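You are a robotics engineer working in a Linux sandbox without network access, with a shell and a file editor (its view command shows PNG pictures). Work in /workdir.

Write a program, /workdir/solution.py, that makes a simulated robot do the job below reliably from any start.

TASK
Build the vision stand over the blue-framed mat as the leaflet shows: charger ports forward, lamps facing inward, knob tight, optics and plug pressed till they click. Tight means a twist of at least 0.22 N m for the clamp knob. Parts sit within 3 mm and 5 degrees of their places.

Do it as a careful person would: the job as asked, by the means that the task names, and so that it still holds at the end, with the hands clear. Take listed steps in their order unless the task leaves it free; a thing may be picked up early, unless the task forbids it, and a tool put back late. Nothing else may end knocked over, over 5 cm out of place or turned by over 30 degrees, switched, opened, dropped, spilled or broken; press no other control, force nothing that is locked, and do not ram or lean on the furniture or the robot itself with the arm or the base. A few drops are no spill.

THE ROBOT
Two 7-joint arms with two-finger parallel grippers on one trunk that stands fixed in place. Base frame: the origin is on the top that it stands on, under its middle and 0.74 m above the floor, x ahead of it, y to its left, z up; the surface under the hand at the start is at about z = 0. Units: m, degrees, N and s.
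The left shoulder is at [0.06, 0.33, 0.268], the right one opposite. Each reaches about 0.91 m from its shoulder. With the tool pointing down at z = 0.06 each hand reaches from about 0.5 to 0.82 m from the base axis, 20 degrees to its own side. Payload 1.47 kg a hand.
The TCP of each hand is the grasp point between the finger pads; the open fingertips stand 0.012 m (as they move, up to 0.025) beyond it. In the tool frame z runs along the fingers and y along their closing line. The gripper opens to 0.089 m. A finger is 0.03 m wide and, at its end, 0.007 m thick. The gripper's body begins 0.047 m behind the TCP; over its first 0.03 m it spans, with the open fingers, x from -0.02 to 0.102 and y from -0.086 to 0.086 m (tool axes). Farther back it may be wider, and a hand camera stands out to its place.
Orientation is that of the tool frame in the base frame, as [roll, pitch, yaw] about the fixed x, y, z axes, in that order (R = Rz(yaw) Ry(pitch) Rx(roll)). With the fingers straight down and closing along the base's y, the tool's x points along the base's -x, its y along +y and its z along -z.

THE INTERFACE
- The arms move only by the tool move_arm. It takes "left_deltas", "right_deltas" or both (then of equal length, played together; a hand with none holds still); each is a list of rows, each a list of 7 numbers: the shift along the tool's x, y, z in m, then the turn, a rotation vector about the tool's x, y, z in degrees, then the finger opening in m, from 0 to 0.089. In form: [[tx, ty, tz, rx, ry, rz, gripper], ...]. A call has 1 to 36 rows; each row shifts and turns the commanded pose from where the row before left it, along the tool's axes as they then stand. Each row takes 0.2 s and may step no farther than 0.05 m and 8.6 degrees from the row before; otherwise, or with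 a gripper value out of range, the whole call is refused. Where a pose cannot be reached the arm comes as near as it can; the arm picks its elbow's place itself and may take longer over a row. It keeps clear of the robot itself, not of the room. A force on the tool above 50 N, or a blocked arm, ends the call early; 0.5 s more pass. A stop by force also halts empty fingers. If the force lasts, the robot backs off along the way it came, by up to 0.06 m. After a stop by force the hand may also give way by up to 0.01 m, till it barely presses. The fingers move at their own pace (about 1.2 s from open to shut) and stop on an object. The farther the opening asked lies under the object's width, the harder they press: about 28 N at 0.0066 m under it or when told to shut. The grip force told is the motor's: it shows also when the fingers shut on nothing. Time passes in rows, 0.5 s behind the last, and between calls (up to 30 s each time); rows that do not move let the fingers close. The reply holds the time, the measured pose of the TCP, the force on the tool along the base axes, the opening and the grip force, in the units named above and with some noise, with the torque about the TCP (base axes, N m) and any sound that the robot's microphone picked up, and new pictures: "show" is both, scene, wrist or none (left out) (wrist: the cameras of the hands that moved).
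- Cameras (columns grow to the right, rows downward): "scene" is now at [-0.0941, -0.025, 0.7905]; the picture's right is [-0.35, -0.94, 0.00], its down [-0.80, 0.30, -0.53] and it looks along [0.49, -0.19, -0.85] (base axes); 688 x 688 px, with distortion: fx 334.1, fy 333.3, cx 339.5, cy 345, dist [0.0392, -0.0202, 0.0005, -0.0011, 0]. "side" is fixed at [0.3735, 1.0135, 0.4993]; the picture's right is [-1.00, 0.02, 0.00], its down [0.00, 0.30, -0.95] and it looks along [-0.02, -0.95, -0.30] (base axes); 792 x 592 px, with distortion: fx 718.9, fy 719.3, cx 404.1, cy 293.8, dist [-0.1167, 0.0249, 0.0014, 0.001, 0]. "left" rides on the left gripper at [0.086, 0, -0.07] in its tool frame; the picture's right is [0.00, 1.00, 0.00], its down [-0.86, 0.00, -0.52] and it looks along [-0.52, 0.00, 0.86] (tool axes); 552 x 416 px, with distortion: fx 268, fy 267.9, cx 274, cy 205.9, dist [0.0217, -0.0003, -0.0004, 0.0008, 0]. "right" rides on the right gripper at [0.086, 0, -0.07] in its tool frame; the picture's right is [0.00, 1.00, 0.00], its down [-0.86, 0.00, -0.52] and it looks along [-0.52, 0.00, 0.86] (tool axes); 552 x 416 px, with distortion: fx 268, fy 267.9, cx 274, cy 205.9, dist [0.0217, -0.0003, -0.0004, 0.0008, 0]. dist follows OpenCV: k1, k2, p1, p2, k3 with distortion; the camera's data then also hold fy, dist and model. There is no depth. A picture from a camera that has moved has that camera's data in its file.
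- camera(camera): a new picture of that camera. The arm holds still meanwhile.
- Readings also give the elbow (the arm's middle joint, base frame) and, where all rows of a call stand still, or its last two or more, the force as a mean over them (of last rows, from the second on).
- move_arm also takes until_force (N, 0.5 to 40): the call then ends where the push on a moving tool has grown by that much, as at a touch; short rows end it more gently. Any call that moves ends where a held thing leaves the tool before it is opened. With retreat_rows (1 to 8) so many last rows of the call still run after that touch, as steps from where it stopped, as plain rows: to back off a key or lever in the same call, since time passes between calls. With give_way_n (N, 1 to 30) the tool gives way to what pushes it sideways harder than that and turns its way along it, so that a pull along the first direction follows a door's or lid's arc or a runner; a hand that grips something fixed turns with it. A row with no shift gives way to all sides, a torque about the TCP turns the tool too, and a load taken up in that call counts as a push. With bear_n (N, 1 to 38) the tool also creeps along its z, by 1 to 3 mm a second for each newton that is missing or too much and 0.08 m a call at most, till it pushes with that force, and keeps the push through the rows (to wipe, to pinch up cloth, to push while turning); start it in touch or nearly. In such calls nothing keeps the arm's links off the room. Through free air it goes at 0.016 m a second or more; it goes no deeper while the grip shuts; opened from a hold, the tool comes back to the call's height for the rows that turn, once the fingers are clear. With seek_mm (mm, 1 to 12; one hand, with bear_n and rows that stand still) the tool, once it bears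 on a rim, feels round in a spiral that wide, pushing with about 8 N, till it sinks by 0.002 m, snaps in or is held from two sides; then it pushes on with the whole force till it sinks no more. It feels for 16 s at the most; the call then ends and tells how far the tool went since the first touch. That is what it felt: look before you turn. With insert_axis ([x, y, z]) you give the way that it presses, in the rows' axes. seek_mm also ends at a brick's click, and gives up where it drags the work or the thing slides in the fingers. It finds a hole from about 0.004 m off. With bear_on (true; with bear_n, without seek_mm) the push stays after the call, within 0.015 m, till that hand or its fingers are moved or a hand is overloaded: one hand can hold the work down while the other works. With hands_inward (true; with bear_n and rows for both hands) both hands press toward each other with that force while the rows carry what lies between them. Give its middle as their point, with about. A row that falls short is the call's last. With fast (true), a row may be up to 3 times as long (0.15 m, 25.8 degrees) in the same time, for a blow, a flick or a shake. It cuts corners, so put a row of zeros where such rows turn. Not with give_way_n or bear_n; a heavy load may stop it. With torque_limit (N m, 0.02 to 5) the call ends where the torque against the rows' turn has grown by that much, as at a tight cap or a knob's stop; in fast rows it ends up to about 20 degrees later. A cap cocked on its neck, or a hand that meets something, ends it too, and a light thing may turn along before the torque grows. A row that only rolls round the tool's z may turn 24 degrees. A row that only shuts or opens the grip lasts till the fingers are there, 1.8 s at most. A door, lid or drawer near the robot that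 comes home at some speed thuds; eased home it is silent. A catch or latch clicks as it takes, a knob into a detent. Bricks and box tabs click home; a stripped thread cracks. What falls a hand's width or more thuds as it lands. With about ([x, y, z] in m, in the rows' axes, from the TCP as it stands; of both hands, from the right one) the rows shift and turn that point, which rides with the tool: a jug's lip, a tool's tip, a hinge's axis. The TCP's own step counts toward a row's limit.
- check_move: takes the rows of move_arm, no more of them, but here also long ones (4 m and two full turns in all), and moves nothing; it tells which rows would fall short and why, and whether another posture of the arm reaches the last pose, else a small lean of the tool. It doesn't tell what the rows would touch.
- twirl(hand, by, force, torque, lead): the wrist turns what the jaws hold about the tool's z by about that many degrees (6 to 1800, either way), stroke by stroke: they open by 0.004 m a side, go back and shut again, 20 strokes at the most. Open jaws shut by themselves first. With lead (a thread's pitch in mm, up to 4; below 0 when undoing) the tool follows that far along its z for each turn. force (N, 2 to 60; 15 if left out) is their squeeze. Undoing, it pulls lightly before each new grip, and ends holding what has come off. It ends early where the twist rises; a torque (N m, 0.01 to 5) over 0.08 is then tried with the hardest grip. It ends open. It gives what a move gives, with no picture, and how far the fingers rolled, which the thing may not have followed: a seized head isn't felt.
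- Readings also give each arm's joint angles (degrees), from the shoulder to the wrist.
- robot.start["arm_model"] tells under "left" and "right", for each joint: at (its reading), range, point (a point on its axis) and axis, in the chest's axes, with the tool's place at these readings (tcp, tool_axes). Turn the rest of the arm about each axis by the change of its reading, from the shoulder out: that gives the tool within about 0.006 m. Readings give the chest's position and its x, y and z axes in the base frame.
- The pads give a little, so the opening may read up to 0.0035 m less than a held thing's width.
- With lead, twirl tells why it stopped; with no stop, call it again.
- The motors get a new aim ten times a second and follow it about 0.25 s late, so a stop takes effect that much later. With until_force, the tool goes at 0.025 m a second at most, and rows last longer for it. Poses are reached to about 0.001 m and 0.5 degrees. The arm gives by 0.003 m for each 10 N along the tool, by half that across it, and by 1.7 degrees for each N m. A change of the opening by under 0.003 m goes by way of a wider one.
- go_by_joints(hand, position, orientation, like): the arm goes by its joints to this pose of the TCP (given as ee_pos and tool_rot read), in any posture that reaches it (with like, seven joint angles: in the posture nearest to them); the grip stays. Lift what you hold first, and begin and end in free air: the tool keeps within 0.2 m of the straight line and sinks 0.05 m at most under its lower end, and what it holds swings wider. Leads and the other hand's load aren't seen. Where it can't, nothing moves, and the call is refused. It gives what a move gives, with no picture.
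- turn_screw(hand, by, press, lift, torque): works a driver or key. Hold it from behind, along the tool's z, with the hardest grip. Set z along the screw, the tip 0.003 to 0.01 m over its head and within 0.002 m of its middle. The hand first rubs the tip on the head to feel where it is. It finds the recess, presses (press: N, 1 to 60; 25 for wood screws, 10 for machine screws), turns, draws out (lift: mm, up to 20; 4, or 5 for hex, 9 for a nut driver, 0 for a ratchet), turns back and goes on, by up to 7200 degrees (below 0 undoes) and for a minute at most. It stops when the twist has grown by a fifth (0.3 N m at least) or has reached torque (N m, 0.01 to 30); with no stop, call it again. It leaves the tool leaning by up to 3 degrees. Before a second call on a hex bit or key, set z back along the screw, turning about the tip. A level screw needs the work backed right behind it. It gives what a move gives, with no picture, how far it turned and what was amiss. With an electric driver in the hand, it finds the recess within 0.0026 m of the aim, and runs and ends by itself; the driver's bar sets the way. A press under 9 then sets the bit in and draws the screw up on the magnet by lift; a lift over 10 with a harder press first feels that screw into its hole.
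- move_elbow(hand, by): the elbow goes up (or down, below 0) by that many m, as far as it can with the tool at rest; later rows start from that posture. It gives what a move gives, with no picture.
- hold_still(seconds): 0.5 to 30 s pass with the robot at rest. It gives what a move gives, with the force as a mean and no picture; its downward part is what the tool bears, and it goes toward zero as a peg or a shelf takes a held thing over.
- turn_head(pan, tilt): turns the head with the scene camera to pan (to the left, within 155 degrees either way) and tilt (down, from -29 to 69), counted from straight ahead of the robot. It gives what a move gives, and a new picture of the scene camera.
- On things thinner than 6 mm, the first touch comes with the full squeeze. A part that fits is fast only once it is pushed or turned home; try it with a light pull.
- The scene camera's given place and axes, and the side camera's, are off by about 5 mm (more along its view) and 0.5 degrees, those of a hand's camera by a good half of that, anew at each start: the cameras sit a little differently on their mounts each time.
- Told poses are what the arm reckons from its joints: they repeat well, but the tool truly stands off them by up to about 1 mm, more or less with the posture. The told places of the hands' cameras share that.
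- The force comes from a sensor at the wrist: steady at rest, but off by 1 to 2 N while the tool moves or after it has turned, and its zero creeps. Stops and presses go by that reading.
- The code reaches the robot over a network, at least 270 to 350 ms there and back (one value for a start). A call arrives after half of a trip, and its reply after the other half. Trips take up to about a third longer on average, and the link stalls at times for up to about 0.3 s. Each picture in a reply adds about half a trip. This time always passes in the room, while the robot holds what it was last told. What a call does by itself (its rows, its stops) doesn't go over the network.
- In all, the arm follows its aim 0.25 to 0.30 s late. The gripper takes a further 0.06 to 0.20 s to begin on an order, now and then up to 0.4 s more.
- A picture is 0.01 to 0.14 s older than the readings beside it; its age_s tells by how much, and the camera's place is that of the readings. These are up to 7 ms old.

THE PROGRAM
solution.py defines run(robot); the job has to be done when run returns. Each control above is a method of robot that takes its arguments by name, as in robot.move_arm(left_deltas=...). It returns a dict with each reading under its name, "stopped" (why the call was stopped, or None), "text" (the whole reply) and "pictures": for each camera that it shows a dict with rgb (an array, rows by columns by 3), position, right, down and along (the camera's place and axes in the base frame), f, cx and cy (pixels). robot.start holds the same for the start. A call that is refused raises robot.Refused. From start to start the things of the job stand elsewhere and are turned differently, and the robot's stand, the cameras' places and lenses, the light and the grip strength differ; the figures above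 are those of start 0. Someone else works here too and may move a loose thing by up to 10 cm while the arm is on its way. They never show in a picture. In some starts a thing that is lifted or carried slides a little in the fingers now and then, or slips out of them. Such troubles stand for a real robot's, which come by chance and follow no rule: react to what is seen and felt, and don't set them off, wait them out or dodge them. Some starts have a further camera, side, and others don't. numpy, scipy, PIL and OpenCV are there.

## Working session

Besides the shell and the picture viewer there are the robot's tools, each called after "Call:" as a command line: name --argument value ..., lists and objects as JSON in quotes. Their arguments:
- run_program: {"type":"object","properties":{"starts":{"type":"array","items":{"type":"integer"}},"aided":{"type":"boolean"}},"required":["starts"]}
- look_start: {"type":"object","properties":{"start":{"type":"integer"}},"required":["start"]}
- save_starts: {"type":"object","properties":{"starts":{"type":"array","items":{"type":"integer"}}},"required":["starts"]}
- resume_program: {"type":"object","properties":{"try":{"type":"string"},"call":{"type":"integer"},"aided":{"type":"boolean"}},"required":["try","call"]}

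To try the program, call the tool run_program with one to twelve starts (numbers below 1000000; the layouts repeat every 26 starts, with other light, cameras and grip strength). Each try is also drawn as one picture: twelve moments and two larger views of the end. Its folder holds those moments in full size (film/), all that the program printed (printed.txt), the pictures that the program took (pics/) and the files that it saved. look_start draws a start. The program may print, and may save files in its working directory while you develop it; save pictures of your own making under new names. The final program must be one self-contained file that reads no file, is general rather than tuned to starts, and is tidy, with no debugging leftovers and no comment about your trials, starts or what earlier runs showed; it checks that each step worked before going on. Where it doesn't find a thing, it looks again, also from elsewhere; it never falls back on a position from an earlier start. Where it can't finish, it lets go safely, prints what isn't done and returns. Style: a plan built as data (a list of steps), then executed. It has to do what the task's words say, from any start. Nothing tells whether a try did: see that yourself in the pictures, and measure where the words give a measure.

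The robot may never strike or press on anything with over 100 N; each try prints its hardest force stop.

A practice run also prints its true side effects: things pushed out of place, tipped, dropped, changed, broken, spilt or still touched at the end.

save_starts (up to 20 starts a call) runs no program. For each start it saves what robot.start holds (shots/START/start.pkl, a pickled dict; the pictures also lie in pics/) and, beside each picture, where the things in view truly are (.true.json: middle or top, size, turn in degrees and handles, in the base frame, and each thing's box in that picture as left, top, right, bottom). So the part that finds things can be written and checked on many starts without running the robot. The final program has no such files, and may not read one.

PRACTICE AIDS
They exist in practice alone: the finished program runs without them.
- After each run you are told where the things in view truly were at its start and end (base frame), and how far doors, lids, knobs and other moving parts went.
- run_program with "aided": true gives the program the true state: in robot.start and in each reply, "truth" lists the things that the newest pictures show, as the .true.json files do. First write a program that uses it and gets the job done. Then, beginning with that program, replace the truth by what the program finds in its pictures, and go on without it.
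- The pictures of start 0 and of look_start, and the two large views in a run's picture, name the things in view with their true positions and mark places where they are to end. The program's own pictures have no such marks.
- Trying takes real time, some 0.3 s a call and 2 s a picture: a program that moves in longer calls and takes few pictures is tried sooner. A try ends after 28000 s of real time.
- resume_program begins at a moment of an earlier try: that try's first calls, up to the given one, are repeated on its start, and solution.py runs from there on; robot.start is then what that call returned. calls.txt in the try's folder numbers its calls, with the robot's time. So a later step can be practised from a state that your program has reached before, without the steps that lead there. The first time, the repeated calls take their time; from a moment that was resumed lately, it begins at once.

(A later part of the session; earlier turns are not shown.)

```bash
cd /workdir && cat src/80_job.py
```

```text
# ---------------------------------------------------------------- doing the steps

ATTEMPTS = 24
LOOK_HEIGHT = 22 * MM
HOME = 2.5 * MM
KNOB_TORQUE, KNOB_LEAD, KNOB_TRAVEL = 0.35, 1.25, 7.3 * MM
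SWERVE = 1.6 * MM


def in_place(part, goal):
    return np.all(np.less(part.off(goal), (3 * MM, 5)))


class Builder(Bench):
    """Carries out the steps of the plan."""
    surroundings = None

    def choose(self, step, failed):
        """The next move toward doing the step: with its own part, or with one that is in the way."""
        def move_of(part, seats, leeway=0):
            if not part.kind.sides and part.tilt > 1:
                part.T = part.T @ turn(EZ, heading(part.T[2]))
            source = Site(part, self.others(part), self)
            easy = 8 + part.tilt / 30 + 4 * self.set_aside[part.kind]
            tries = (seats, easy), (spares(part, self, seats), 30 + leeway), (seats, 25 + leeway)
            return next(filter(None, (choose_move(source, targets, failed, limit) for targets, limit in tries)), None)

        part = self.locate(step)
        self.surroundings = self.room(low=True), Clutter(self.clutter())
        shares = (0, 0.5, 1) if step.depth >= 12 else (0, 1) if step.finish == 'screw' else (0,)
        seats = [Seat(step, part, self, share * (step.depth - 5) * MM) for share in shares]
        shaft = np.vstack([seats[0].part.cloud + height * EZ for height in (0, 0.02, 0.04)])
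        gaps = {other: other.distance(np.r_[part.cloud, shaft]).min() for other in self.loose if other is not part}
        hindering = [other for other in gaps if other.distance(shaft).min() < 2 * MM]
        if not hindering and (move := move_of(part, seats)):
            return move
        near = [other for other in gaps if gaps[other] < 0.07 and other.kind not in self.set_aside]
        for other in hindering or sorted(near, key=gaps.get):
            if move := move_of(other, []):
                return move
        if not hindering and (move := move_of(part, seats, 30)):
            return move
        self.forget(part)
        self.mistakes.append(part)
        raise Trouble(f'there is no way to get hold of the {step.kind.name}')

    def approach(self, move, site, grasp):
        """Bring the tool to the top of its way down to the site."""
        arm, path = self.use(move.arm), site.access(move.arm, move.flip, grasp, move.index)[1]
        room = self.room()
        way = path and path[-len(site.lifts(room.floor)):]
        for posture, _ in itertools.islice(arm.postures(way, site.room, move.flip), 3) if way else ():
            if arm.travel(posture, room) and arm.trace(arm.q, way, site.room, 8 * MM) is not None:
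                arm.way_in = path
                return
        raise Blocked(f'the {arm.name} arm has no clear way')

    # Taking a part

    def recheck(self, part, picture):
        """Correct the part's pose by a new picture."""
        others = part.beside(self.others(part), 0.12)
        if not best_views(part.cloud, [picture], others):
            return
        pictures = (picture, *part.pictures)
        if part.level:
            T = fit(part, [picture], (2, 2, 0.2, 0, 0, 4 * (part.kind.sides > 0 or part.tilt > 1)), others, search=10)
        else:
            T = fit(part, pictures[:4], (2, 2, 2, 6, 6, 6), others, search=10)
        seen = rated(part.at(T), [picture], others)
        log('recheck', part.kind.name, np.round(seen.off(part.T), 4), round(seen.rating, 2), seen.middle * 1e3, truth_near(self.robot, seen))
        if seen.rating < 0.15 and edge_support(seen, [picture], others) < 0.65:
            self.forget(part)
            self.mistakes.append(part)
            raise Rethink(f'the {part.kind.name} is not where it was')
        seen = oriented(seen, pictures, others)
        changed = np.any(np.greater(seen.off(part.T), (5 * MM, 12)))
        part.T, part.pictures = seen.T, pictures
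        if changed:
            raise Rethink(f'the {part.kind.name} lies otherwise than it seemed to')

    def seize(self, move):
        """Feel down the last of the way, and close the fingers on the part."""
        arm, part, grasp = move.arm, move.source.part, move.take
        arm.feel(shift(z=0.02) @ move.start, move.start, force=5, step=5 * MM)
        log('short', np.round(apart(arm.T, move.start), 4))
        if apart(arm.T, move.start)[0] > 3 * MM:
            part.studied, part.rating = False, SURE
            self.mistakes.append(part.at(part.T))
            fingers = apply(arm.T, fingers_shape(round(arm.width, 3)).cloud)
            self.felt.append(fingers[fingers[:, 2] < fingers[:, 2].min() + 3 * MM] - 2 * MM * EZ)
            raise Trouble(f'the fingers did not get round the {part.kind.name}')
        arm.grip(grasp.width - 0.01 if grasp.exact else 0)

    def take(self, move):
        """Take hold of the part, after looking at it twice on the way down."""
        arm, part, grasp, offset = move.arm, move.source.part, move.take, OFFSETS[move.index]
        self.approach(move, move.source, grasp)
        arm.opening = move.source.opening(grasp, move.index)
        self.recheck(part, arm.picture())
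        low = max(part.cloud[:, 2].max() + 0.045, arm.way_in[-1][2, 3] + 0.03)
        self.recheck(part, arm.picture(*[T for T in arm.way_in if T[2, 3] > low]))
        self.seize(move)
        self.forget(part)
        log('width', round((arm.width - grasp.width) * 1e3, 1))
        if not arm.holding or (grasp.exact and abs(arm.width - grasp.width + 0.5 * MM) > 3.5 * MM):
            raise Trouble(f'the fingers missed the {part.kind.name}')
        if KIT.count(part.kind) == 1:
            self.accounted.add(part.kind)
        error = step_of(inverse(arm.T) @ move.start) * [1, 0, 1, 0, 1, 0]
        arm.load = replace(part, T=nudge(error) @ inverse(move.give.tool(offset)), pictures=())

    # Setting a part down

    def carry(self, move):
        """Lift the part and bring it over the move's target."""
        arm = move.arm
        arm.feel(goal := shift(z=0.015) @ arm.T, force=15, step=5 * MM)
        if apart(arm.T, goal)[0] > 5 * MM:
            arm.load = None
            raise Trouble(f'the {move.take.kind.name} did not come up')
        arm.way_in = arm.way_in[-len(move.source.lifts(self.room().floor)):]
        arm.withdraw()
        self.approach(move, move.target, move.give)

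    def view_load(self, arm, height):
        """Take a picture that high over the end of the way down, and find in it how the load sits in the fingers."""
        def misfit(T):
            return 1 - edge_support(held.at(T), [picture], masked=False)

        def fitted(slide, spread):
            start = held.at(pose(slide * pads[:3, 2]) @ held.T)
            return fit(start, [picture], spread, search=8, pivot=pads, masked=False)

        above = shift(z=height) @ arm.way_in[-1]
        picture = arm.picture(*[T for T in arm.way_in if arm.T[2, 3] > T[2, 3] > above[2, 3]], above)
        if not arm.holding:
            raise Trouble(f'the {arm.load.kind.name} has slipped out of the fingers')
        held = arm.load.at(arm.T @ arm.load.T)
        pads = arm.T @ turn(EY, heading(-arm.T[2, [2, 0]]))
        firm = fitted(0, (0.25, 0.4, 0.2, 0.1, 0.5, 0.1))
        slid = min((fitted(slide * MM, (0.2, 0.4, 3, 0.1, 3, 0.1)) for slide in (0, 5, 10)), key=misfit)
        log('held', *[((held.at(T).middle - held.middle) @ arm.T[:3, :3] * 1e3, round(np.degrees(step_of(T @ inverse(held.T))[3:] @ arm.T[:3, 1]), 1), round(1 - misfit(T), 2)) for T in (firm, slid)], truth_in_hand(self.robot, held, arm), note(picture, 'give', held))
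        arm.load.T = inverse(arm.T) @ (slid if misfit(slid) < 0.7 * misfit(firm) else firm)
        return picture

    def let_go(self, move):
        """Open the fingers, and tell where the part is left."""
        arm = move.arm
        part, arm.load = arm.load.at(arm.T @ arm.load.T), None
        self.last_seen[part.kind] = part.middle
        arm.grip(max(move.target.opening(move.give, move.index), arm.width + 4 * MM))
        return part

    def set_down(self, move):
        """Set the part down loose at the move's target."""
        arm, goal = move.arm, move.target.part.T
        if move.give.exact:
            self.view_load(arm, LOOK_HEIGHT + 0.01)
        tool = goal @ inverse(arm.load.T)
        arm.glide(*[T for T in arm.way_in[:-2] if T[2, 3] < arm.T[2, 3]], shift(z=0.02) @ tool, rest=2)
        arm.feel(shift(z=-3 * MM) @ tool, force=2.5, step=1.5 * MM)
        self.loose.append(replace(self.let_go(move), T=goal, rating=SURE, studied=False))
        if isinstance(move.target, Spare):
            self.set_aside[move.take.kind] += 1
        arm.withdraw()

    # Building a part in

    def aim(self, arm, step):
        """Find the host and the load in one picture, and bring the load just over its way in."""
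        picture = self.view_load(arm, step.depth * MM + LOOK_HEIGHT)
        host = self.fitted(step.host)
        others = host.beside(self.others(host), 0.1) + [arm.load.at(arm.T @ arm.load.T)]
        spin = 1 if step.host in (None, NEST, BOOM) else 0
        T = fit(host, [picture], (1.5, 1.5, 0.5, 0.05, 0.05, spin), others, search=8)
        log('host', step_of(inverse(self.goal(step)) @ T @ inverse(host.T) @ self.goal(step)) * [1e3, 1e3, 1e3, 57, 57, 57], round(edge_support(Body(host.shape, T), [picture], others), 2))
        host.T = T
        seat = self.goal(step) @ inverse(arm.load.T)
        arm.glide(shift(z=(step.depth + 5) * MM) @ seat, step=0.01, rest=3)
        return seat

    def snaps(self):
        return sum(sound.count('snap') + sound.count('click') for sound in self.sounds)

    def latched(self):
        """Whether more catches were heard to take than to come undone since the step began."""
        return self.snaps() > sum(sound.count('pop') for sound in self.sounds)

    def lower(self, arm, step, seat, lift):
        """Lower the load into its seat, feeling for the way in. Tells whether it got there."""
        def short():
            return arm.T[2, 3] - seat[2, 3] - max(lift, KNOB_TRAVEL * (step.finish == 'screw'))

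        def pending():
            return arm.holding and self.snaps() == snaps

        def press(limit):
            """Press by small steps, giving way to the side, till the catch takes or the push reaches the limit."""
            before = short()
            for _ in range(30):
                push, left = arm.force - tare, short()
                if not pending() or push[2] > limit or left < -2 * HOME:
                    return
                down = max(min(2 * (before - left), left - HOME) * (push[2] < 1.5), 0.8 * MM)
                arm.inch(np.r_[np.clip(push[:2], -4, 4) * 0.1 * MM, -down])
                before = left

        snaps, tare, clicks = self.snaps(), arm.force, step.finish == 'click' and not lift
        heights = np.minimum([step.depth * MM + 4 * MM, HOME if clicks else lift or -4 * MM], (arm.T - seat)[2, 3])
        arm.feel(*[shift(z=height) @ seat for height in heights], force=3 if clicks else 4, step=1.2 * MM)
        if clicks:
            press(8)
        log('short', (arm.T - seat)[:3, 3] * 1e3)
        if pending() and short() > HOME:
            arm.play(arm.still(5), bear_n=8, seek_mm=4, insert_axis=(-arm.T[2, :3]).tolist())
        if clicks and short() < 3 * HOME:
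            press(16)
        log('short', (arm.T - seat)[:3, 3] * 1e3)
        if not arm.holding:
            raise Trouble(f'the {step.kind.name} has slipped out of the fingers')
        return short() < HOME * (1 + (self.snaps() > snaps))

    def screw(self, arm):
        """Run the knob down its thread. Tells whether it came tight."""
        arm.play(arm.still(5), bear_n=6)
        for _ in range(5):
            reply = arm.read(self.robot.twirl(hand=arm.name, by=1800, force=20, torque=KNOB_TORQUE, lead=KNOB_LEAD))
            if reply['stopped']:
                return 'torque asked for' in reply['stopped']
        return False

    def build_in(self, move):
        """Bring the part home in its seat, let go of it and check that it sits there."""
        arm, step, lift = move.arm, move.target.step, move.target.lift
        seat = self.goal(step) @ inverse(arm.load.T)
        way = (arm.T - seat)[:3, 3]
        lean = apart(arm.T, seat)[1] if step.kind.sides else angle_between(arm.T[2, :3], seat[2, :3])
        started = np.hypot(*way[:2]) < 3.5 * MM and way[2] < step.depth * MM and lean < 6
        if not (started and self.lower(arm, step, shift(z=-way[2]) @ arm.T, lift)):
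            self.carry(move)
            if not any(self.lower(arm, step, self.aim(arm, step), lift) for _ in range(3)):
                raise Trouble(f'the {step.kind.name} does not go into its seat')
        tight, goal = self.screw(arm) if move.target.twirled else step.finish != 'screw', self.goal(step)
        part = self.let_go(move)
        went_home = not lift and part.off(goal)[0] < 4 * MM
        part.T = goal if tight else shift(z=KNOB_TRAVEL) @ goal
        picture = arm.picture(shift(z=0.045) @ arm.T)
        arm.withdraw()
        others = part.beside(self.bodies(), 0.1)
        seen = part.at(fit(part, [picture], (1, 1, 3, 0.3, 0.3, 2), others, search=10))
        log('seated', step_of(inverse(goal) @ seen.T) * [1e3, 1e3, 1e3, 57, 57, 57], round(edge_support(seen, [picture], others), 2), tight, part.middle * 1e3, truth_near(self.robot, part), note(picture, 'done', part))
        if not (went_home and in_place(seen, goal) and edge_support(seen, [picture], others) > 0.45):
            seen = self.study(part)
        if tight and seen.rating > LEAST_RATING and in_place(seen, goal):
            self.built[step] = part
            if step.kind in OPTICS:
                self.true_up(picture, step.kind is RING)
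            if step.finish != 'click' or self.latched():
                return
            del self.built[step]
        if seen.rating > LEAST_RATING:
            self.loose.append(seen)

    # Truing up the optics

    def swerve(self, picture):
        """Find the camera arm in the picture, and tell how far aside of the mat's middle it holds the ring light."""
        boom = self.fitted(BOOM)
        plate = fit(self.plate, [picture], (1.5, 1.5, 0.3, 0.05, 0.05, 0.5), self.others(self.plate), search=8)
        boom.T = fit(boom, [picture], (1, 2, 0.5, 0.05, 0.05, 1.5), self.others(boom), search=10)
        for step, part in self.built.items():
            if step.kind in OPTICS:
                part.T = self.goal(step)
        log('swerve', (inverse(plate) @ self.fitted(RING).T)[:3, 3] * 1e3, self.sounds)
        return (inverse(plate) @ self.fitted(RING).T)[1, 3]

    def true_up(self, picture, first):
        """Where need be, take hold of the ring light, bring it over the mat's middle and push it toward the column.

        The camera arm has play on the column, and the ring's catch lets go on the far side of its hole.
        """
        ring, failed = self.fitted(RING), []
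        toward, aside, _ = self.plate.T[:3, :3].T
        for _ in range(3):
            swerve = self.swerve(picture)
            if self.latched() and abs(swerve) < SWERVE and not first:
                return
            self.surroundings = self.room(low=True), Clutter(self.clutter())
            site = Site(ring, self.others(ring), self)
            if not (move := choose_move(site, [site], failed, 25)):
                return
            log('STEP true', round(move.cost, 1), move.arm.name, move.flip, type(move.take).__name__, move.take.pitch, move.take.azimuth, OFFSETS[move.index] * 1e3)
            with self.attempt(move, failed):
                arm = move.arm
                self.approach(move, site, move.take)
                arm.grip(site.opening(move.take, move.index))
                arm.glide(*arm.way_in[:-2])
                self.seize(move)
                if not arm.holding:
                    raise Trouble('the fingers slid off')
                arm.feel(pose(-swerve * aside) @ arm.T, force=6, step=0.5 * MM)
                for way, force in ((toward, 4), (-EZ, 6), (toward, 7)):
                    arm.feel(pose(4 * MM * way) @ arm.T, force=force, step=0.5 * MM)
                    if self.latched():
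                        break
                arm.grip(site.opening(move.take, move.index))
                picture, first = arm.picture(shift(z=0.045) @ arm.T), False
                arm.withdraw()

    # The steps

    def recover(self, move):
        """After trouble, put back what the fingers still hold, and get them clear."""
        arm, source = move.arm, move.source
        if arm.load and arm.holding:
            T = source.part.T @ move.take.tool() @ inverse(move.give.tool())
            back = replace(move, target=Site(source.part.at(T), self.bodies(), self))
            with suppress(Trouble):
                self.carry(back)
                self.set_down(back)
        if arm.load and arm.holding:
            with suppress(Trouble):
                arm.back_off(self.room())
            with suppress(Trouble):
                arm.feel(shift(z=-arm.T[2, 3]) @ arm.T, force=3, step=5 * MM)
        if arm.load:
            self.last_seen[arm.load.kind], arm.load = arm.T[:3, 3], None
        with suppress(Trouble):
            if arm.opening < move.take.width:
                arm.grip(max(move.take.width, arm.width) + 2 * LEAST_GAP)
            arm.way_in = arm.way_in or [shift(z=self.floor() + 0.05 - arm.T[2, 3]) @ arm.T]
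            arm.withdraw()

    @contextmanager
    def attempt(self, move, failed):
        """If the move runs into trouble, get clear and add it to the failed ones."""
        try:
            yield
        except Trouble as trouble:
            print(f'While handling the {move.take.kind.name}: {trouble}.')
            log('TROUBLE', trouble)
            self.recover(move)
            failed.append((move.arm, move.start, trouble.weight))
        gc.collect()

    def carry_out(self, step):
        """Make moves till the step is done."""
        failed = []
        self.sounds.clear()
        self.felt.clear()
        self.set_aside.clear()
        for _ in range(ATTEMPTS):
            try:
                move = self.choose(step, failed)
            except Trouble as trouble:
                print(f'While looking for a way to fit the {step.kind.name}: {trouble}.')
                log('TROUBLE', trouble)
                continue
            log('STEP', move.take.kind.name, round(move.cost, 1), move.arm.name, move.flip, type(move.take).__name__, move.take.pitch, move.give.azimuth, OFFSETS[move.index] * 1e3, type(move.target).__name__, getattr(move.target, 'lift', None), round(move.source.part.tilt), round(move.target.part.tilt), memory())
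            with self.attempt(move, failed):
                self.take(move)
                if isinstance(move.target, Seat):
                    self.build_in(move)
                else:
                    self.carry(move)
                    self.set_down(move)
            if step in self.built:
                return
        raise Trouble(f'the {step.kind.name} could not be fitted')

    def stand_back(self):
        if self.active:
            self.active.park(self.room())


def run(robot):
    cv2.setNumThreads(1)
    builder = Builder(robot)
    try:
        builder.survey()
        for step in PLAN:
            builder.carry_out(step)
    except (Trouble, robot.Refused) as trouble:
        print(f'Stopping: {trouble}.')
    builder.stand_back()
    undone = [step.kind.name for step in PLAN if step not in builder.built]
    print(f'Not done: {", ".join(undone)}.' if undone else 'The vision stand is built.')
```

```bash
cd /workdir && cat src/60_bench.py src/70_grasp.py
```

```text
# ---------------------------------------------------------------- the workplace as seen

LOW_FLOOR = 0.07


def views(target, distance, azimuths, slants):
    """Camera poses that look at the target toward these azimuths, slanted so far from straight down."""
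    return [pose(target) @ turn(EZ, azimuth + 90) @ turn(EX, 180 - slant) @ shift(z=-distance)
            for slant in slants for azimuth in azimuths]


class Bench:
    """Both arms, and what is known of the workplace."""

    def __init__(self, robot):
        self.robot, self.sounds = robot, []
        self.arms = left, right = Arm(robot, 'left', self.sounds), Arm(robot, 'right', self.sounds)
        left.other, right.other = right, left
        self.plate = self.active = None
        self.calibrated, self.blocked_views = [], []
        self.loose, self.built, self.mistakes, self.last_seen = [], {}, [], {}
        self.things, self.felt, self.set_aside = np.zeros((0, 3)), [], Counter()
        self.strangers, self.accounted = cKDTree(self.things), set()

    def furniture(self):
        return ([Body(shape, self.plate.T @ T) for shape, T in FURNITURE]
                + [Body(MAST_FOOT, pose())] + [arm.foot for arm in self.arms])

    def bodies(self):
        return [self.plate] + self.furniture() + self.loose + list(self.built.values())

    def others(self, part):
        return [body for body in self.bodies() if body is not part]

    def clutter(self):
        """The points of things, seen or felt, that are none of the known bodies."""
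        known = cKDTree(np.vstack([body.cloud[:, :2] for body in self.bodies()]))
        return np.vstack([self.things[known.query(self.things[:, :2])[0] > 7 * MM], *self.felt])

    def fitted(self, kind):
        """The part of that kind in the stand; for None, the base plate."""
        return next((part for part in self.built.values() if part.kind is kind), self.plate)

    def goal(self, step):
        """The pose that the step's part is to get."""
        return self.fitted(step.host).T @ pose(np.array(step.seat[:3]) * MM) @ turn(EZ, step.seat[3])

    def missing(self):
        """The kinds of the parts that are neither built in nor known to lie somewhere."""
        return list((Counter(KIT) - Counter(part.kind for part in [*self.loose, *self.built.values()])).elements())

    def forget(self, part):
        self.things = self.things[cKDTree(part.cloud[:, :2]).query(self.things[:, :2])[0] > 7 * MM]
        if part.rating > CLEAR or part.kind not in self.last_seen:
            self.last_seen[part.kind] = part.middle
        self.loose.remove(part)

    def weighed(self, part):
        """The sighting, rated lower where one has proved a mistake or where a thing lies that is not of the kit."""
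        offsets = [part.off(old.T) for old in self.mistakes if old.kind is part.kind and part.rating < CLEAR]
        doubts = sum(1 if angle < 45 else 0.5 for distance, angle in offsets if distance < 12 * MM)
        strange = part.kind in self.accounted and np.mean(self.strangers.query(part.cloud)[0] < 5 * MM) > 0.3
        return replace(part, rating=part.rating * 0.75 ** (doubts + 3 * strange))

    def floor(self, load=None):
        """The height under which a loose part may be anywhere."""
        held = [load] + [arm.load for arm in self.arms]
        kinds = {step.kind for step in PLAN if step not in self.built} - {part.kind for part in held if part}
        return max([LOW_FLOOR] + [kind.shape.high[2] + 6 * MM for kind in kinds])

    def room(self, low=False, skim=False):
        """The room for passing over the table or, if low, for reaching down to it.

        A hand that has a load, or that is to skim the table, goes round a loose column instead of over it.
        """
        points, floor = [body.cloud for body in self.bodies()], 0.012 if low else self.floor()
        if not low:
            points += [apply(self.plate.T @ pose(BERTH) @ T, shape.cloud) for shape, T in FURNITURE]
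            for part in self.loose:
                if part.kind is COLUMN and part.rating > CLEAR and (skim or any(arm.load for arm in self.arms)):
                    points += [thinned(part.cloud, 6 * MM) + 0.03 * way * [1, 1, 0] for way in directions(14)]
                    floor = LOW_FLOOR
        return Room(np.vstack(points), Plane(self.plate.T @ WALL), floor)

    def look(self, eyes, arms=None, ease=1.0, room=None):
        """A picture from the first of these camera poses that one of the arms takes with ease, or None."""
        room = room or self.room()
        for eye in eyes:
            T = eye @ inverse(HAND_CAMERA)
            if not self.arms[0].has_room(T, room, OPEN) or any(close(eye, old, 0.08, 40) for old in self.blocked_views):
                continue
            options = [(*posture, arm) for arm in arms or self.calibrated
                       for posture in itertools.islice(arm.postures([T], room), 1)]
            for q, awkward, arm in sorted(options, key=lambda o: o[1] + 0.4 * (o[2] is not self.active)):
                try:
                    if awkward < ease and self.use(arm).travel(q, room):
                        if arm.opening < OPEN:
                            arm.grip(OPEN)
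                        return arm.picture()
                except Blocked:
                    self.blocked_views.append(eye)
        return None

    def circle(self, point, distance, azimuth=0.0, room=None):
        """Pictures of a point from all round it, as far as the arms can get there."""
        return [picture for side in (45, 135, 225, 315) if (picture := self.look(
            views(point, distance, azimuth + side + np.array([0, -25, 25]), (30, 18, 6)), ease=1.5, room=room))]

    def use(self, arm):
        arm.other.park(self.room())
        self.active = arm
        return arm

    def table_points(self):
        """A grid over the part of the table where loose things can be."""
        grid = lattice(TABLE_LOW, TABLE_HIGH, 0.02)
        points = apply(self.plate.T, grid[(grid[:, 0] < 0.2) | (abs(grid[:, 1]) > 0.21)])
        return points[np.all([body.distance(points) > 0 for body in self.furniture()], 0)]

    def explore(self, pictures, points, interest):
        """Take the picture that adds most to what the pictures show of the points."""
        for picture in pictures:
            near = ramp(np.linalg.norm(points - picture.eye, axis=1), 0.55, 0.35)
            framed = picture.within(picture.project(points))
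            interest = interest * (1 - near * (0.25 * framed + 0.4 * picture.shows(points, self.furniture())))
        targets = thinned(points[interest > 0.3 * interest.max()], 0.1)
        eyes = [eye for target in targets for eye in views(target, 0.33, range(0, 360, 45), (15, 35))]

        def gain(eye):
            x, y, z = apply(inverse(eye), points).T
            framed = (abs(x) < 0.95 * z) & (y > -0.7 * z) & (y < 0.3 * z)
            fresh = min([1] + [np.linalg.norm(eye[:3, 3] - picture.eye) for picture in pictures])
            return interest @ (framed * ramp(np.sqrt(x * x + y * y + z * z), 0.55, 0.35)) * ramp(fresh, 0, 0.15)

        return self.look(sorted(eyes, key=gain, reverse=True))

    def calibrate(self, arm, pictures):
        """Find how the arm's camera sits on its mount, and where the plate is, from views all round it.

        Tells whether the pictures agree on that.
        """
        matches = []
        for picture in pictures:
            poses, _ = stencil_of(PLATE).climb(self.plate.T[None], [picture], (6, 6, 0, 0, 0, 1.5))
            alone = fit(Body(PLATE, poses[0]), [picture], (9, 9, 9, 2, 2, 2), reaches=(6, 4, 2, 2))
            matches.append(Match(Body(PLATE, alone), picture, 2))
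        level = shift(*self.plate.T[:2, 3], DECK) @ turn(EZ, heading(self.plate.T[:, 0]))

        def misses(x):
            arm.mount.error = nudge(x[:6])
            return np.concatenate([match.misses(level @ nudge(x[6:])) for match in matches])

        x, weights = np.zeros(12), np.concatenate([match.weights for match in matches]) / 20
        for tolerance in (20, 5, 1, 1):
            x = solve(misses, weights, x, [4 * MM] * 3 + [0.01] * 3 + [0.1, 0.1, 0.5 * MM, 1e-3, 1e-3, 0.1], tolerance)
        log('calibrated', arm.name, len(pictures), np.median(abs(misses(x))), step_of(arm.mount.error) * 1e3)
        if np.median(abs(misses(x))) > 0.6:
            arm.mount.error = pose()
            return False
        self.plate = Body(PLATE, level @ nudge(x[6:]))
        return True

    def search(self, places, pictures, count, hunches=()):
        """Bring up to date what is known to be at the places, from these pictures and more, up to the count."""
        x, y, _ = apply(inverse(self.plate.T), places).T
        interest = 0.05 + ramp(y, 0.48, 0.36) * ramp(x, -0.4, -0.3)
        while len(pictures) < count and (picture := self.explore(pictures, places, interest)):
            pictures = pictures + [picture]
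        for part in [part for part in self.loose if among(part.middle[None], places)[0]]:
            others = self.others(part)
            near = best_views(part.cloud, pictures, others)
            if len(near) > 1 and settle(part, near, others).rating < SURE and (
                    part.rating < CLEAR or edge_support(part, near, others) < 0.6):
                self.forget(part)
        self.things = np.r_[self.things[~among(self.things, places)], find_clutter(pictures, places)]
        found = find_parts(self.missing(), pictures, places, self.bodies(), self.weighed, hunches)
        log('found', len(pictures), [(p.kind.name, round(p.rating, 2), np.round(p.middle * 1e3), round(p.tilt)) for p in found])
        self.loose += found

    def search_round(self, point, distance, hunches):
        places = self.table_points()
        places = places[np.linalg.norm((places - point)[:, :2], axis=1) < 0.16]
        if len(places):
            self.search(places, self.circle(point, distance), 4, hunches)

    def study(self, part):
        """The part as it is seen from close by and from all round."""
        others, room = self.others(part), self.room(skim=part.rating < CLEAR)
        pictures = self.circle(part.middle, room.floor + 0.16, heading(part.T[:, 0]), room)
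        pictures += part.pictures[:max(3 - len(pictures), 0)]
        options = [self.weighed(settle(part, pictures, others))]
        if options[0].rating < 0.55 or part.tilt > 1:
            options += find_parts([part.kind], pictures, part.cloud, others, self.weighed)
        seen = oriented(max(options, key=lambda option: option.rating), pictures, others)
        log('study', part.kind.name, len(pictures), [round(o.rating, 2) for o in options], np.round(seen.off(part.T), 4), round(seen.tilt), seen.middle * 1e3, truth_near(self.robot, seen))
        return replace(seen, studied=True)

    def locate(self, step):
        """The step's loose part. If none is known for sure, it is sought where it was, at its seat, then everywhere."""
        kind, goal = step.kind, self.goal(step)
        seated = [Part(kind.shape, shift(z=share * step.depth * MM) @ goal, kind) for share in (0, 0.6)]
        searches = [lambda: self.search_round(self.last_seen.get(kind, self.plate.middle) * [1, 1, 0], 0.33, seated),
                    lambda: self.search(self.table_points(), [], 11, seated)]
        if goal[2, 3] > LOW_FLOOR:
            searches.insert(1, lambda: self.search_round(goal[:3, 3], 0.26, seated))
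        while True:
            part = max((part for part in self.loose if part.kind is kind), key=lambda part: part.rating, default=None)
            if part and not part.studied and (part.rating < CLEAR or part.tilt > 1 or kind in TWO_FACED):
                seen = self.study(part)
                self.forget(part)
                (self.loose if seen.rating > LEAST_RATING else self.mistakes).append(seen)
            elif part and (part.rating > SURE or not searches):
                return part
            elif searches:
                searches.pop(0)()
            else:
                self.mistakes = [old for old in self.mistakes if old.kind is not kind]
                raise Trouble(f'the {kind.name} is not to be found')

    def sight_plate(self):
        """The base plate as the first pictures show it, or else as the head sees it when it looks round."""
        pictures = [Picture(self.robot.start['pictures'][name], Mount()) for name in ('scene', 'left', 'right')]
        for pan, tilt in ((0, 55), (-30, 50), (30, 50), (-10, 65), (0, 45)):
            if plate := find_plate(pictures):
                return plate
            pictures = [Picture(self.robot.turn_head(pan=pan, tilt=tilt)['pictures']['scene'], Mount())]
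        raise Trouble('the base plate is not to be found')

    def survey(self):
        """Find the plate, calibrate the cameras of both hands on it, and find the loose parts."""
        self.plate = self.sight_plate()
        overview = []
        for (ease, distance), arm in itertools.product(((1.0, 0.32), (3.0, 0.36)), self.arms):
            if arm not in self.calibrated:
                middle = self.plate.T[:3, 3]
                azimuths = heading(middle - self.use(arm).chain.shoulder) + np.array([0, -20, 20, -40, 40])
                pictures = [picture for aside, slant in ((-80, 25), (0, 42), (80, 25), (170, 15)) if (
                    picture := self.look(views(middle, distance, azimuths + aside, slant + np.array([0, 10, -10])),
                                         [arm], ease))]
                if len(pictures) >= 3 and self.calibrate(arm, pictures):
                    overview += pictures
                    self.calibrated.append(arm)
        if not self.calibrated:
            raise Trouble('neither hand gets a good view of the base plate')
        self.search(self.table_points(), overview, len(overview) + 10)
        self.strangers = cKDTree(self.clutter())
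        self.accounted = set(KIT) - {*self.missing(), *(part.kind for part in self.loose if part.rating < 0.45)}


# ---------------------------------------------------------------- choosing grasps

AZIMUTHS = range(0, 360, 15)
PITCHES = (0, 15, -15, 30, -30, 45, -45, 60, -60, 90, -90, 75, -75, 110, -110, 135, -135, 180)
# How far the pads sit aside of the handle's middle, and how far their tips pass it.
OFFSETS = np.mgrid[-0.015:0.0151:0.002 * 1.25, 0:1, -0.006:0.0201:0.002].reshape(3, -1).T
LEAST_GAP = 2.5 * MM
OVERTRAVEL = 2.5 * MM  # Left free under the fingers where they are to press a part in.
TABLE = Plane(shift(z=0.6 * MM))
KEEP_OUT = Shape(rod(140, 0, 200, 'any'), spacing=10)


def slackness(face):
    """For each of OFFSETS, how poorly a pad holds a face, whose points are given in the tool's axes."""
    x, _, z = np.moveaxis(face - OFFSETS[:, None], -1, 0)
    inside = np.min([PAD_WIDTH * MM / 2 - abs(x), -z, PAD_LENGTH * MM + z], 0)
    weights = ramp(inside, 0, MM) + 1e-9
    weights /= weights.sum(1, keepdims=True)
    spread = np.sqrt(np.maximum(weights @ np.sum(face ** 2, 1) - np.sum((weights @ face) ** 2, 1), 0))
    cost = (2 * ramp(spread, 4.2 * MM, MM) + 1.5 * ramp(inside.max(1), 13 * MM, 3 * MM)
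            + abs(OFFSETS[:, 0]) / 0.02 + abs(OFFSETS[:, 2] - 0.01) / 0.05)
    return np.where(inside.max(1) > 2.4 * MM, cost, np.inf)


@dataclass(frozen=True)
class Grasp:
    """A way to hold a kind of part by its handle: round its axis by the azimuth, leaning from it by the pitch."""
    kind: Kind
    azimuth: int
    pitch: int
    exact = True

    @property
    def width(self):
        return round(2 * self.kind.handle.half[int(self.azimuth % 180 == 0)], 4)

    @cache
    def frame(self):
        """The middle of what is held, with the tool's axes, in the part's frame."""
        handle = self.kind.handle
        return (shift(*handle.at, (handle.bottom + handle.top) / 2) @ turn(EZ, self.azimuth) @ DOWN
                @ turn(EY, self.pitch))

    def tool(self, offset=(0, 0, 0)):
        """The tool's pose in the part's frame."""
        return self.frame() @ pose(offset - tip_reach(self.width) * EZ)

    def twins(self):
        """The grasps that the part's symmetry makes the same as this one."""
        period = 360 // self.kind.sides if self.kind.sides else AZIMUTHS.step
        return [replace(self, azimuth=azimuth) for azimuth in range(self.azimuth % period, 360, period)]

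    def faces(self):
        handle = self.kind.handle
        flat, half = handle.half[int(self.azimuth % 180 != 0)] - handle.corner, (handle.top - handle.bottom) / 2
        face = np.mgrid[-flat:flat + 1e-6:MM, 0:1, -half:half + 1e-6:MM].reshape(3, -1).T
        return [apply(turn(EY, -self.pitch), face)]

    @lru_cache(600)
    def looseness(self):
        """For each of OFFSETS, how poorly the pads hold; infinite where the gripper is in the part's way."""
        clear = clearance(self.tool(), self.width + 2 * LEAST_GAP, Body(self.kind.shape, pose()), OFFSETS)
        return np.where(clear > 0, np.mean([slackness(face) for face in self.faces()], 0), np.inf)


@dataclass(frozen=True)
class Pinch(Grasp):
    """A hold from above on whatever the pads meet of a part. It may turn the part a little."""
    part: Body
    exact = False

    @cached_property
    def touch(self):
        """The frame of the hold, and the points that each pad meets first in that frame."""
        frame = (inverse(self.part.T) @ pose(self.part.cloud.mean(0)) @ turn(EZ, self.azimuth) @ DOWN
                 @ turn(EY, self.pitch))
        points = apply(inverse(frame), np.r_[self.kind.shape.skin[0], self.kind.shape.creases[0]])
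        points = points[abs(points[:, 0]) < PAD_WIDTH * MM / 2]
        faces = [points[side * points[:, 1] > np.max(side * points[:, 1]) - 1.5 * MM] for side in (1, -1)]
        middle = np.mean([face.mean(0) for face in faces], 0)
        return frame @ pose(middle), [(face - middle) * [1, 1, 0] for face in faces]

    @property
    def width(self):
        return round(2 * self.faces()[0][:, 1].max(), 3)

    def frame(self):
        return self.touch[0]

    def faces(self):
        return self.touch[1]

    def twins(self):
        return [self]


def grasps_of(part, yaw):
    kind = part.kind
    grasps = [Grasp(kind, azimuth, pitch) for pitch in PITCHES for azimuth in AZIMUTHS[::6 if kind.sides else 1]]
    pinches = [Pinch(kind, yaw + azimuth, pitch, Body(part.shape, part.T))
               for pitch in (0, 25, -25, 50, -50) for azimuth in range(0, 360, 15 if pitch else 10)]
    return grasps + [pinch for pinch in pinches if pinch.width < OPEN - 2 * LEAST_GAP]


@lru_cache(200)
def gripper_points(opening):
    """Points on the gripper, and how far each must keep off things."""
    fingers, whole = fingers_shape(opening).cloud, thinned(gripper_shape(opening).cloud, 8 * MM)
    points = np.r_[fingers[fingers[:, 2] > -0.025], whole[whole[:, 2] <= -0.025]]
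    return points, 0.8 * MM + 6 * MM * ramp(points[:, 2], 0, -0.07)


def clearance(tool, opening, body, offsets=np.zeros((1, 3))):
    """How much more room than it needs the gripper has from the body, at each offset of the tool."""
    points, margins = gripper_points(opening)
    points, offsets = apply(tool, points), offsets @ tool[:3, :3].T
    near = body.distance(points + offsets.mean(0)) - margins < 0.01 + np.linalg.norm(offsets - offsets.mean(0), axis=1).max()
    return np.min(body.distance(points[near] + offsets[:, None]) - margins[near], 1, initial=0.01)


class Clutter:
    """Points at which things of unknown kinds seem to be."""

    def __init__(self, points):
        self.tree = cKDTree(points)

    def distance(self, points):
        return self.tree.query(points, distance_upper_bound=0.05)[0] - 2 * MM


class Site:
    """A part where it is to be taken up or set down, with all that is round it."""
    exact, onward = True, 0.0

    def __init__(self, part, bodies, bench, cost=0.0):
        self.part, self.bench, self.cost = part, bench, cost
        self.room, self.clutter = bench.surroundings
        self.bodies = part.beside(bodies + [Body(KEEP_OUT, arm.foot.T) for arm in bench.arms], 0.2)
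        self.lean, self.crowding, self.paths, self.access = map(cache, (self.lean, self.crowding, self.paths, self.access))

    def lean(self, grasp):
        """How hard the tool's lean makes that grasp here."""
        _, across, along = self.part.T[2, :3] @ grasp.frame()[:3, :3]
        lean = np.degrees(np.arccos(np.clip(-along, -1, 1)))
        if lean > 66 or abs(across) > 0.65:
            return np.inf
        return (lean / 45) ** 2 + lean / 90 + 5 * abs(across) + 0.5 * (not grasp.exact)

    def tightness(self, tool, opening, offsets):
        """For each offset, how hard it is to keep the gripper clear; infinite where it is not."""
        cost = np.zeros(len(offsets))
        for body in (TABLE, self.room.wall, *self.bodies, self.clutter):
            free = np.isfinite(cost)
            if free.any():
                room = clearance(tool, opening, body, offsets[free])
                blocked = 4 if body is self.clutter else np.inf
                cost[free] += np.where(room > 0, ramp(room, 0.01, 0) ** 3, blocked)
        return cost

    def crowding(self, grasp):
        """For each of OFFSETS, how hard that grasp is here."""
        cost = grasp.twins()[0].looseness() / 2 + self.lean(grasp)
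        free = np.isfinite(cost)
        cost[free] += self.tightness(self.part.T @ grasp.tool(), grasp.width + 2 * LEAST_GAP, OFFSETS[free])
        return cost

    def opening(self, grasp, index):
        """How wide the fingers can open here."""
        openings = [round(min(grasp.width + 2 * gap, OPEN), 4) for gap in (0.007, 0.005, 0.0035, LEAST_GAP)]
        costs = [self.tightness(self.part.T @ grasp.tool(), opening, OFFSETS[[index]])[0] for opening in openings]
        return next(opening for opening, cost in zip(openings, costs) if cost <= costs[-1] + 0.3)

    def paths(self, grasp, index):
        """Ways from free air down to the grasp: straight, slanting in toward the nearest arm's foot, or tips first."""
        def path(slant):
            return [pose(lift * EZ + max(lift - 0.02, 0) * slant) @ tool for lift in lifts[::-1]]

        def clear(slant):
            offsets = (inverse(tool) @ path(slant))[:-1, :3, 3]
            swept = self.part.cloud[::5] + offsets[:-1, None] @ tool[:3, :3].T
            return all(clearance(tool, grasp.width + 2 * LEAST_GAP, body, offsets).min() > 0
                       and not (slant.any() and body.distance(swept).min() < 3 * MM)
                       for body in (self.room.wall, *self.bodies))

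        tool = self.part.T @ grasp.tool(OFFSETS[index])
        away, lifts = self.bench.arms[0].from_foot(tool), self.lifts(self.bench.floor(self.part))
        shares = (0, 0.4, 0.9) if np.linalg.norm(away) > 0.15 else (0.7, 0.35, 0)
        slants = list(filter(clear, np.outer(shares, unit(away)))) or filter(clear, [tool[:3, 2] * [-1.2, -1.2, 0]])
        return [path(slant) for slant in slants]

    def lifts(self, floor):
        """The stages by which the part rises from here to above that floor."""
        return np.arange(0, max(floor + 0.02 - self.part.cloud[:, 2].min(), 0.07) + 0.02, 0.02)

    def access(self, arm, flip, grasp, index):
        """The arm's way down to the grasp: how awkward it is, and its poses."""
        for path in self.paths(grasp, index):
            for _, awkward in arm.postures(path, self.room, flip):
                return awkward, path
        return np.inf, None


class Seat(Site):
    """A part's place in the stand. With a lift, it is let go that far above it, once it has found the way in."""

    def __init__(self, step, part, bench, lift):
        cost = (1 if step.finish == 'rest' else 3) + lift / (2 * step.depth * MM) if lift else 0
        height = lift or -OVERTRAVEL * (step.finish == 'click')
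        super().__init__(part.at(shift(z=height) @ bench.goal(step)), bench.others(part), bench, cost)
        self.step, self.lift = step, lift
        self.twirled = step.finish == 'screw' and not lift

    def lean(self, grasp):
        return np.inf if self.twirled and grasp.pitch else super().lean(grasp)

    def crowding(self, grasp):
        return np.where(self.twirled & (abs(OFFSETS[:, 0]) > MM), np.inf, super().crowding(grasp))


class Spare(Site):
    """A free place, from which a part can be taken to one of its seats with another grasp.

    With a lift, the part is let go that far above it.
    """

    def __init__(self, part, T, bench, seats, lift):
        moved = part.at(shift(z=lift) @ T)
        facing = max(unit(arm.foot.middle - moved.middle)[:2] @ T[:2, 2] for arm in bench.calibrated)
        super().__init__(moved, bench.others(part), bench, 4 + moved.tilt / 12 - 2 * facing + lift / (8 * MM))
        self.seats, self.exact = seats, angle_between(moved.top_side, part.top_side) > 1

    @cached_property
    def onward(self):
        """How much harder than allowed for it is to go on from here."""
        move = choose_move(self, self.seats, [], 4 + self.cost)
        return (max(move.cost + 1.5 - self.cost, 0) if move else 8) if self.seats else 0


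def spares(part, bench, seats=()):
    """Sites at the roomiest places on the table or the plate, for the part as it lies or turned toward upright."""
    places = bench.table_points()
    places[:, 2] = DECK * (bench.plate.distance(places + DECK / 2 * EZ) < 0)
    taken = np.vstack([body.cloud for body in bench.others(bench.plate)]
                      + [bench.clutter(), apply(bench.plate.T, PLATE.creases[0][PLATE.creases[3] != 'blue'])])
    room = cKDTree(taken[:, :2]).query(places[:, :2])[0] - part.shape.radius
    x, y, _ = apply(inverse(bench.plate.T), places).T
    reaches = np.array([np.linalg.norm(places - arm.foot.T[:3, 3], axis=1) for arm in bench.calibrated])
    merit = (np.where(places[:, 2] > 0, ramp(room, 0.005, 0.025), ramp(room, 0.01, 0.06))
             * ramp(x, -0.34, -0.26) * ramp(x, 0.2, 0.1) * ramp(y, -0.3, -0.22) * ramp(y, 0.42, 0.34)
             * np.sum(ramp(reaches, 0.2, 0.32) * ramp(reaches, 0.7, 0.6), 0) ** 0.5)
    sideways = [turn(EY, 90) @ turn(EZ, roll) for roll in range(0, 360 // (part.kind.sides or 4), 90)]
    attitudes = [pose(rotation=levelled(part).T[:3, :3])] + [pose()] * (part.tilt > 40) + sideways * (part.tilt > 130)
    sites = []
    for _ in range(3):
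        place = places[merit.argmax()]
        if merit.max() > 0:
            merit = merit * (np.linalg.norm(places - place, axis=1) > 0.12)
            poses = [pose(place) @ turn(EZ, yaw) @ T @ pose(-part.shape.middle) for T in attitudes
                     for yaw in range(0, 360 if part.kind.sides or abs(T[2, 2]) < 0.9 else 1, 45)]
            sites += [Spare(part, T, bench, seats, lift * MM)
                      for T in stencil_of(part.shape).standing(np.array(poses), place[2])
                      for lift in ((0, 8, 16) if part.tilt > 130 and abs(T[2, 2]) < 0.1 else [0])]
    return sites


@dataclass
class Move:
    """One arm takes a part from one site to another. The two grasps are the same to a symmetric part."""
    cost: float
    arm: Arm
    flip: int
    index: int
    source: Site
    take: Grasp
    target: Site
    give: Grasp

    @property
    def start(self):
        """The pose in which the tool takes hold."""
        return self.source.part.T @ self.take.tool(OFFSETS[self.index])


def choose_move(source, targets, failed, limit):
    """The easiest move from the source to one of the targets, or None.

    A move is chosen in stages, each of which turns a guessed cost into a known one. Every round takes the
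    most hopeful move of each stage one stage further. The longer the search, the less it insists on the best.
    """
    def takes():
        for take in grasps_of(source.part, heading(source.bench.plate.T[:, 0])):
            yield source.lean(take) + min(target.cost for target in targets) + 2.2, gives(take)

    def gives(take):
        for target in targets:
            for give in take.twins() if take.exact or not target.exact else ():
                yield source.crowding(take).min() + target.lean(give) + target.cost + 1.7, hands(take, target, give)

    def hands(take, target, give):
        costs = source.crowding(take) + target.crowding(give) + target.cost
        for arm, flip in itertools.product(source.bench.calibrated, (0, 1, -1)):
            move = Move(costs.min() + abs(flip), arm, flip, costs.argmin(), source, take, target, give)
            yield move.cost + 1.2, reaches(move, [(source, take), (target, give)])

    def reaches(move, ends):
        (site, grasp), *rest = ends
        tool = site.part.T @ grasp.tool(OFFSETS[move.index])
        move.cost += sum(weight for arm, T, weight in failed if arm is move.arm and close(tool, T, 0.02, 20))
        move.cost += site.access(move.arm, move.flip, grasp, move.index)[0]
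        yield move.cost + 0.6 * len(rest), reaches(move, rest) if rest else sequel(move)

    def sequel(move):
        move.cost += move.target.onward
        yield move.cost, move

    queues, order = [[(0, 0, takes())] if targets else [], [], [], [], [], [], [(limit, 0, None)]], itertools.count(1)
    while True:
        effort = sum(site.access.cache_info().misses + site.crowding.cache_info().misses / 3
                     for site in (source, *targets))
        cost, _, best = queues[-1][0]
        bound = cost / (1 + effort / 500) if best else cost
        if not any(queue and queue[0][0] < bound for queue in queues[:-1]):
            return best
        for queue, following in itertools.pairwise(queues):
            if queue and queue[0][0] < bound:
                for estimate, choice in heapq.heappop(queue)[2]:
                    heapq.heappush(following, (estimate, next(order), choice))
```

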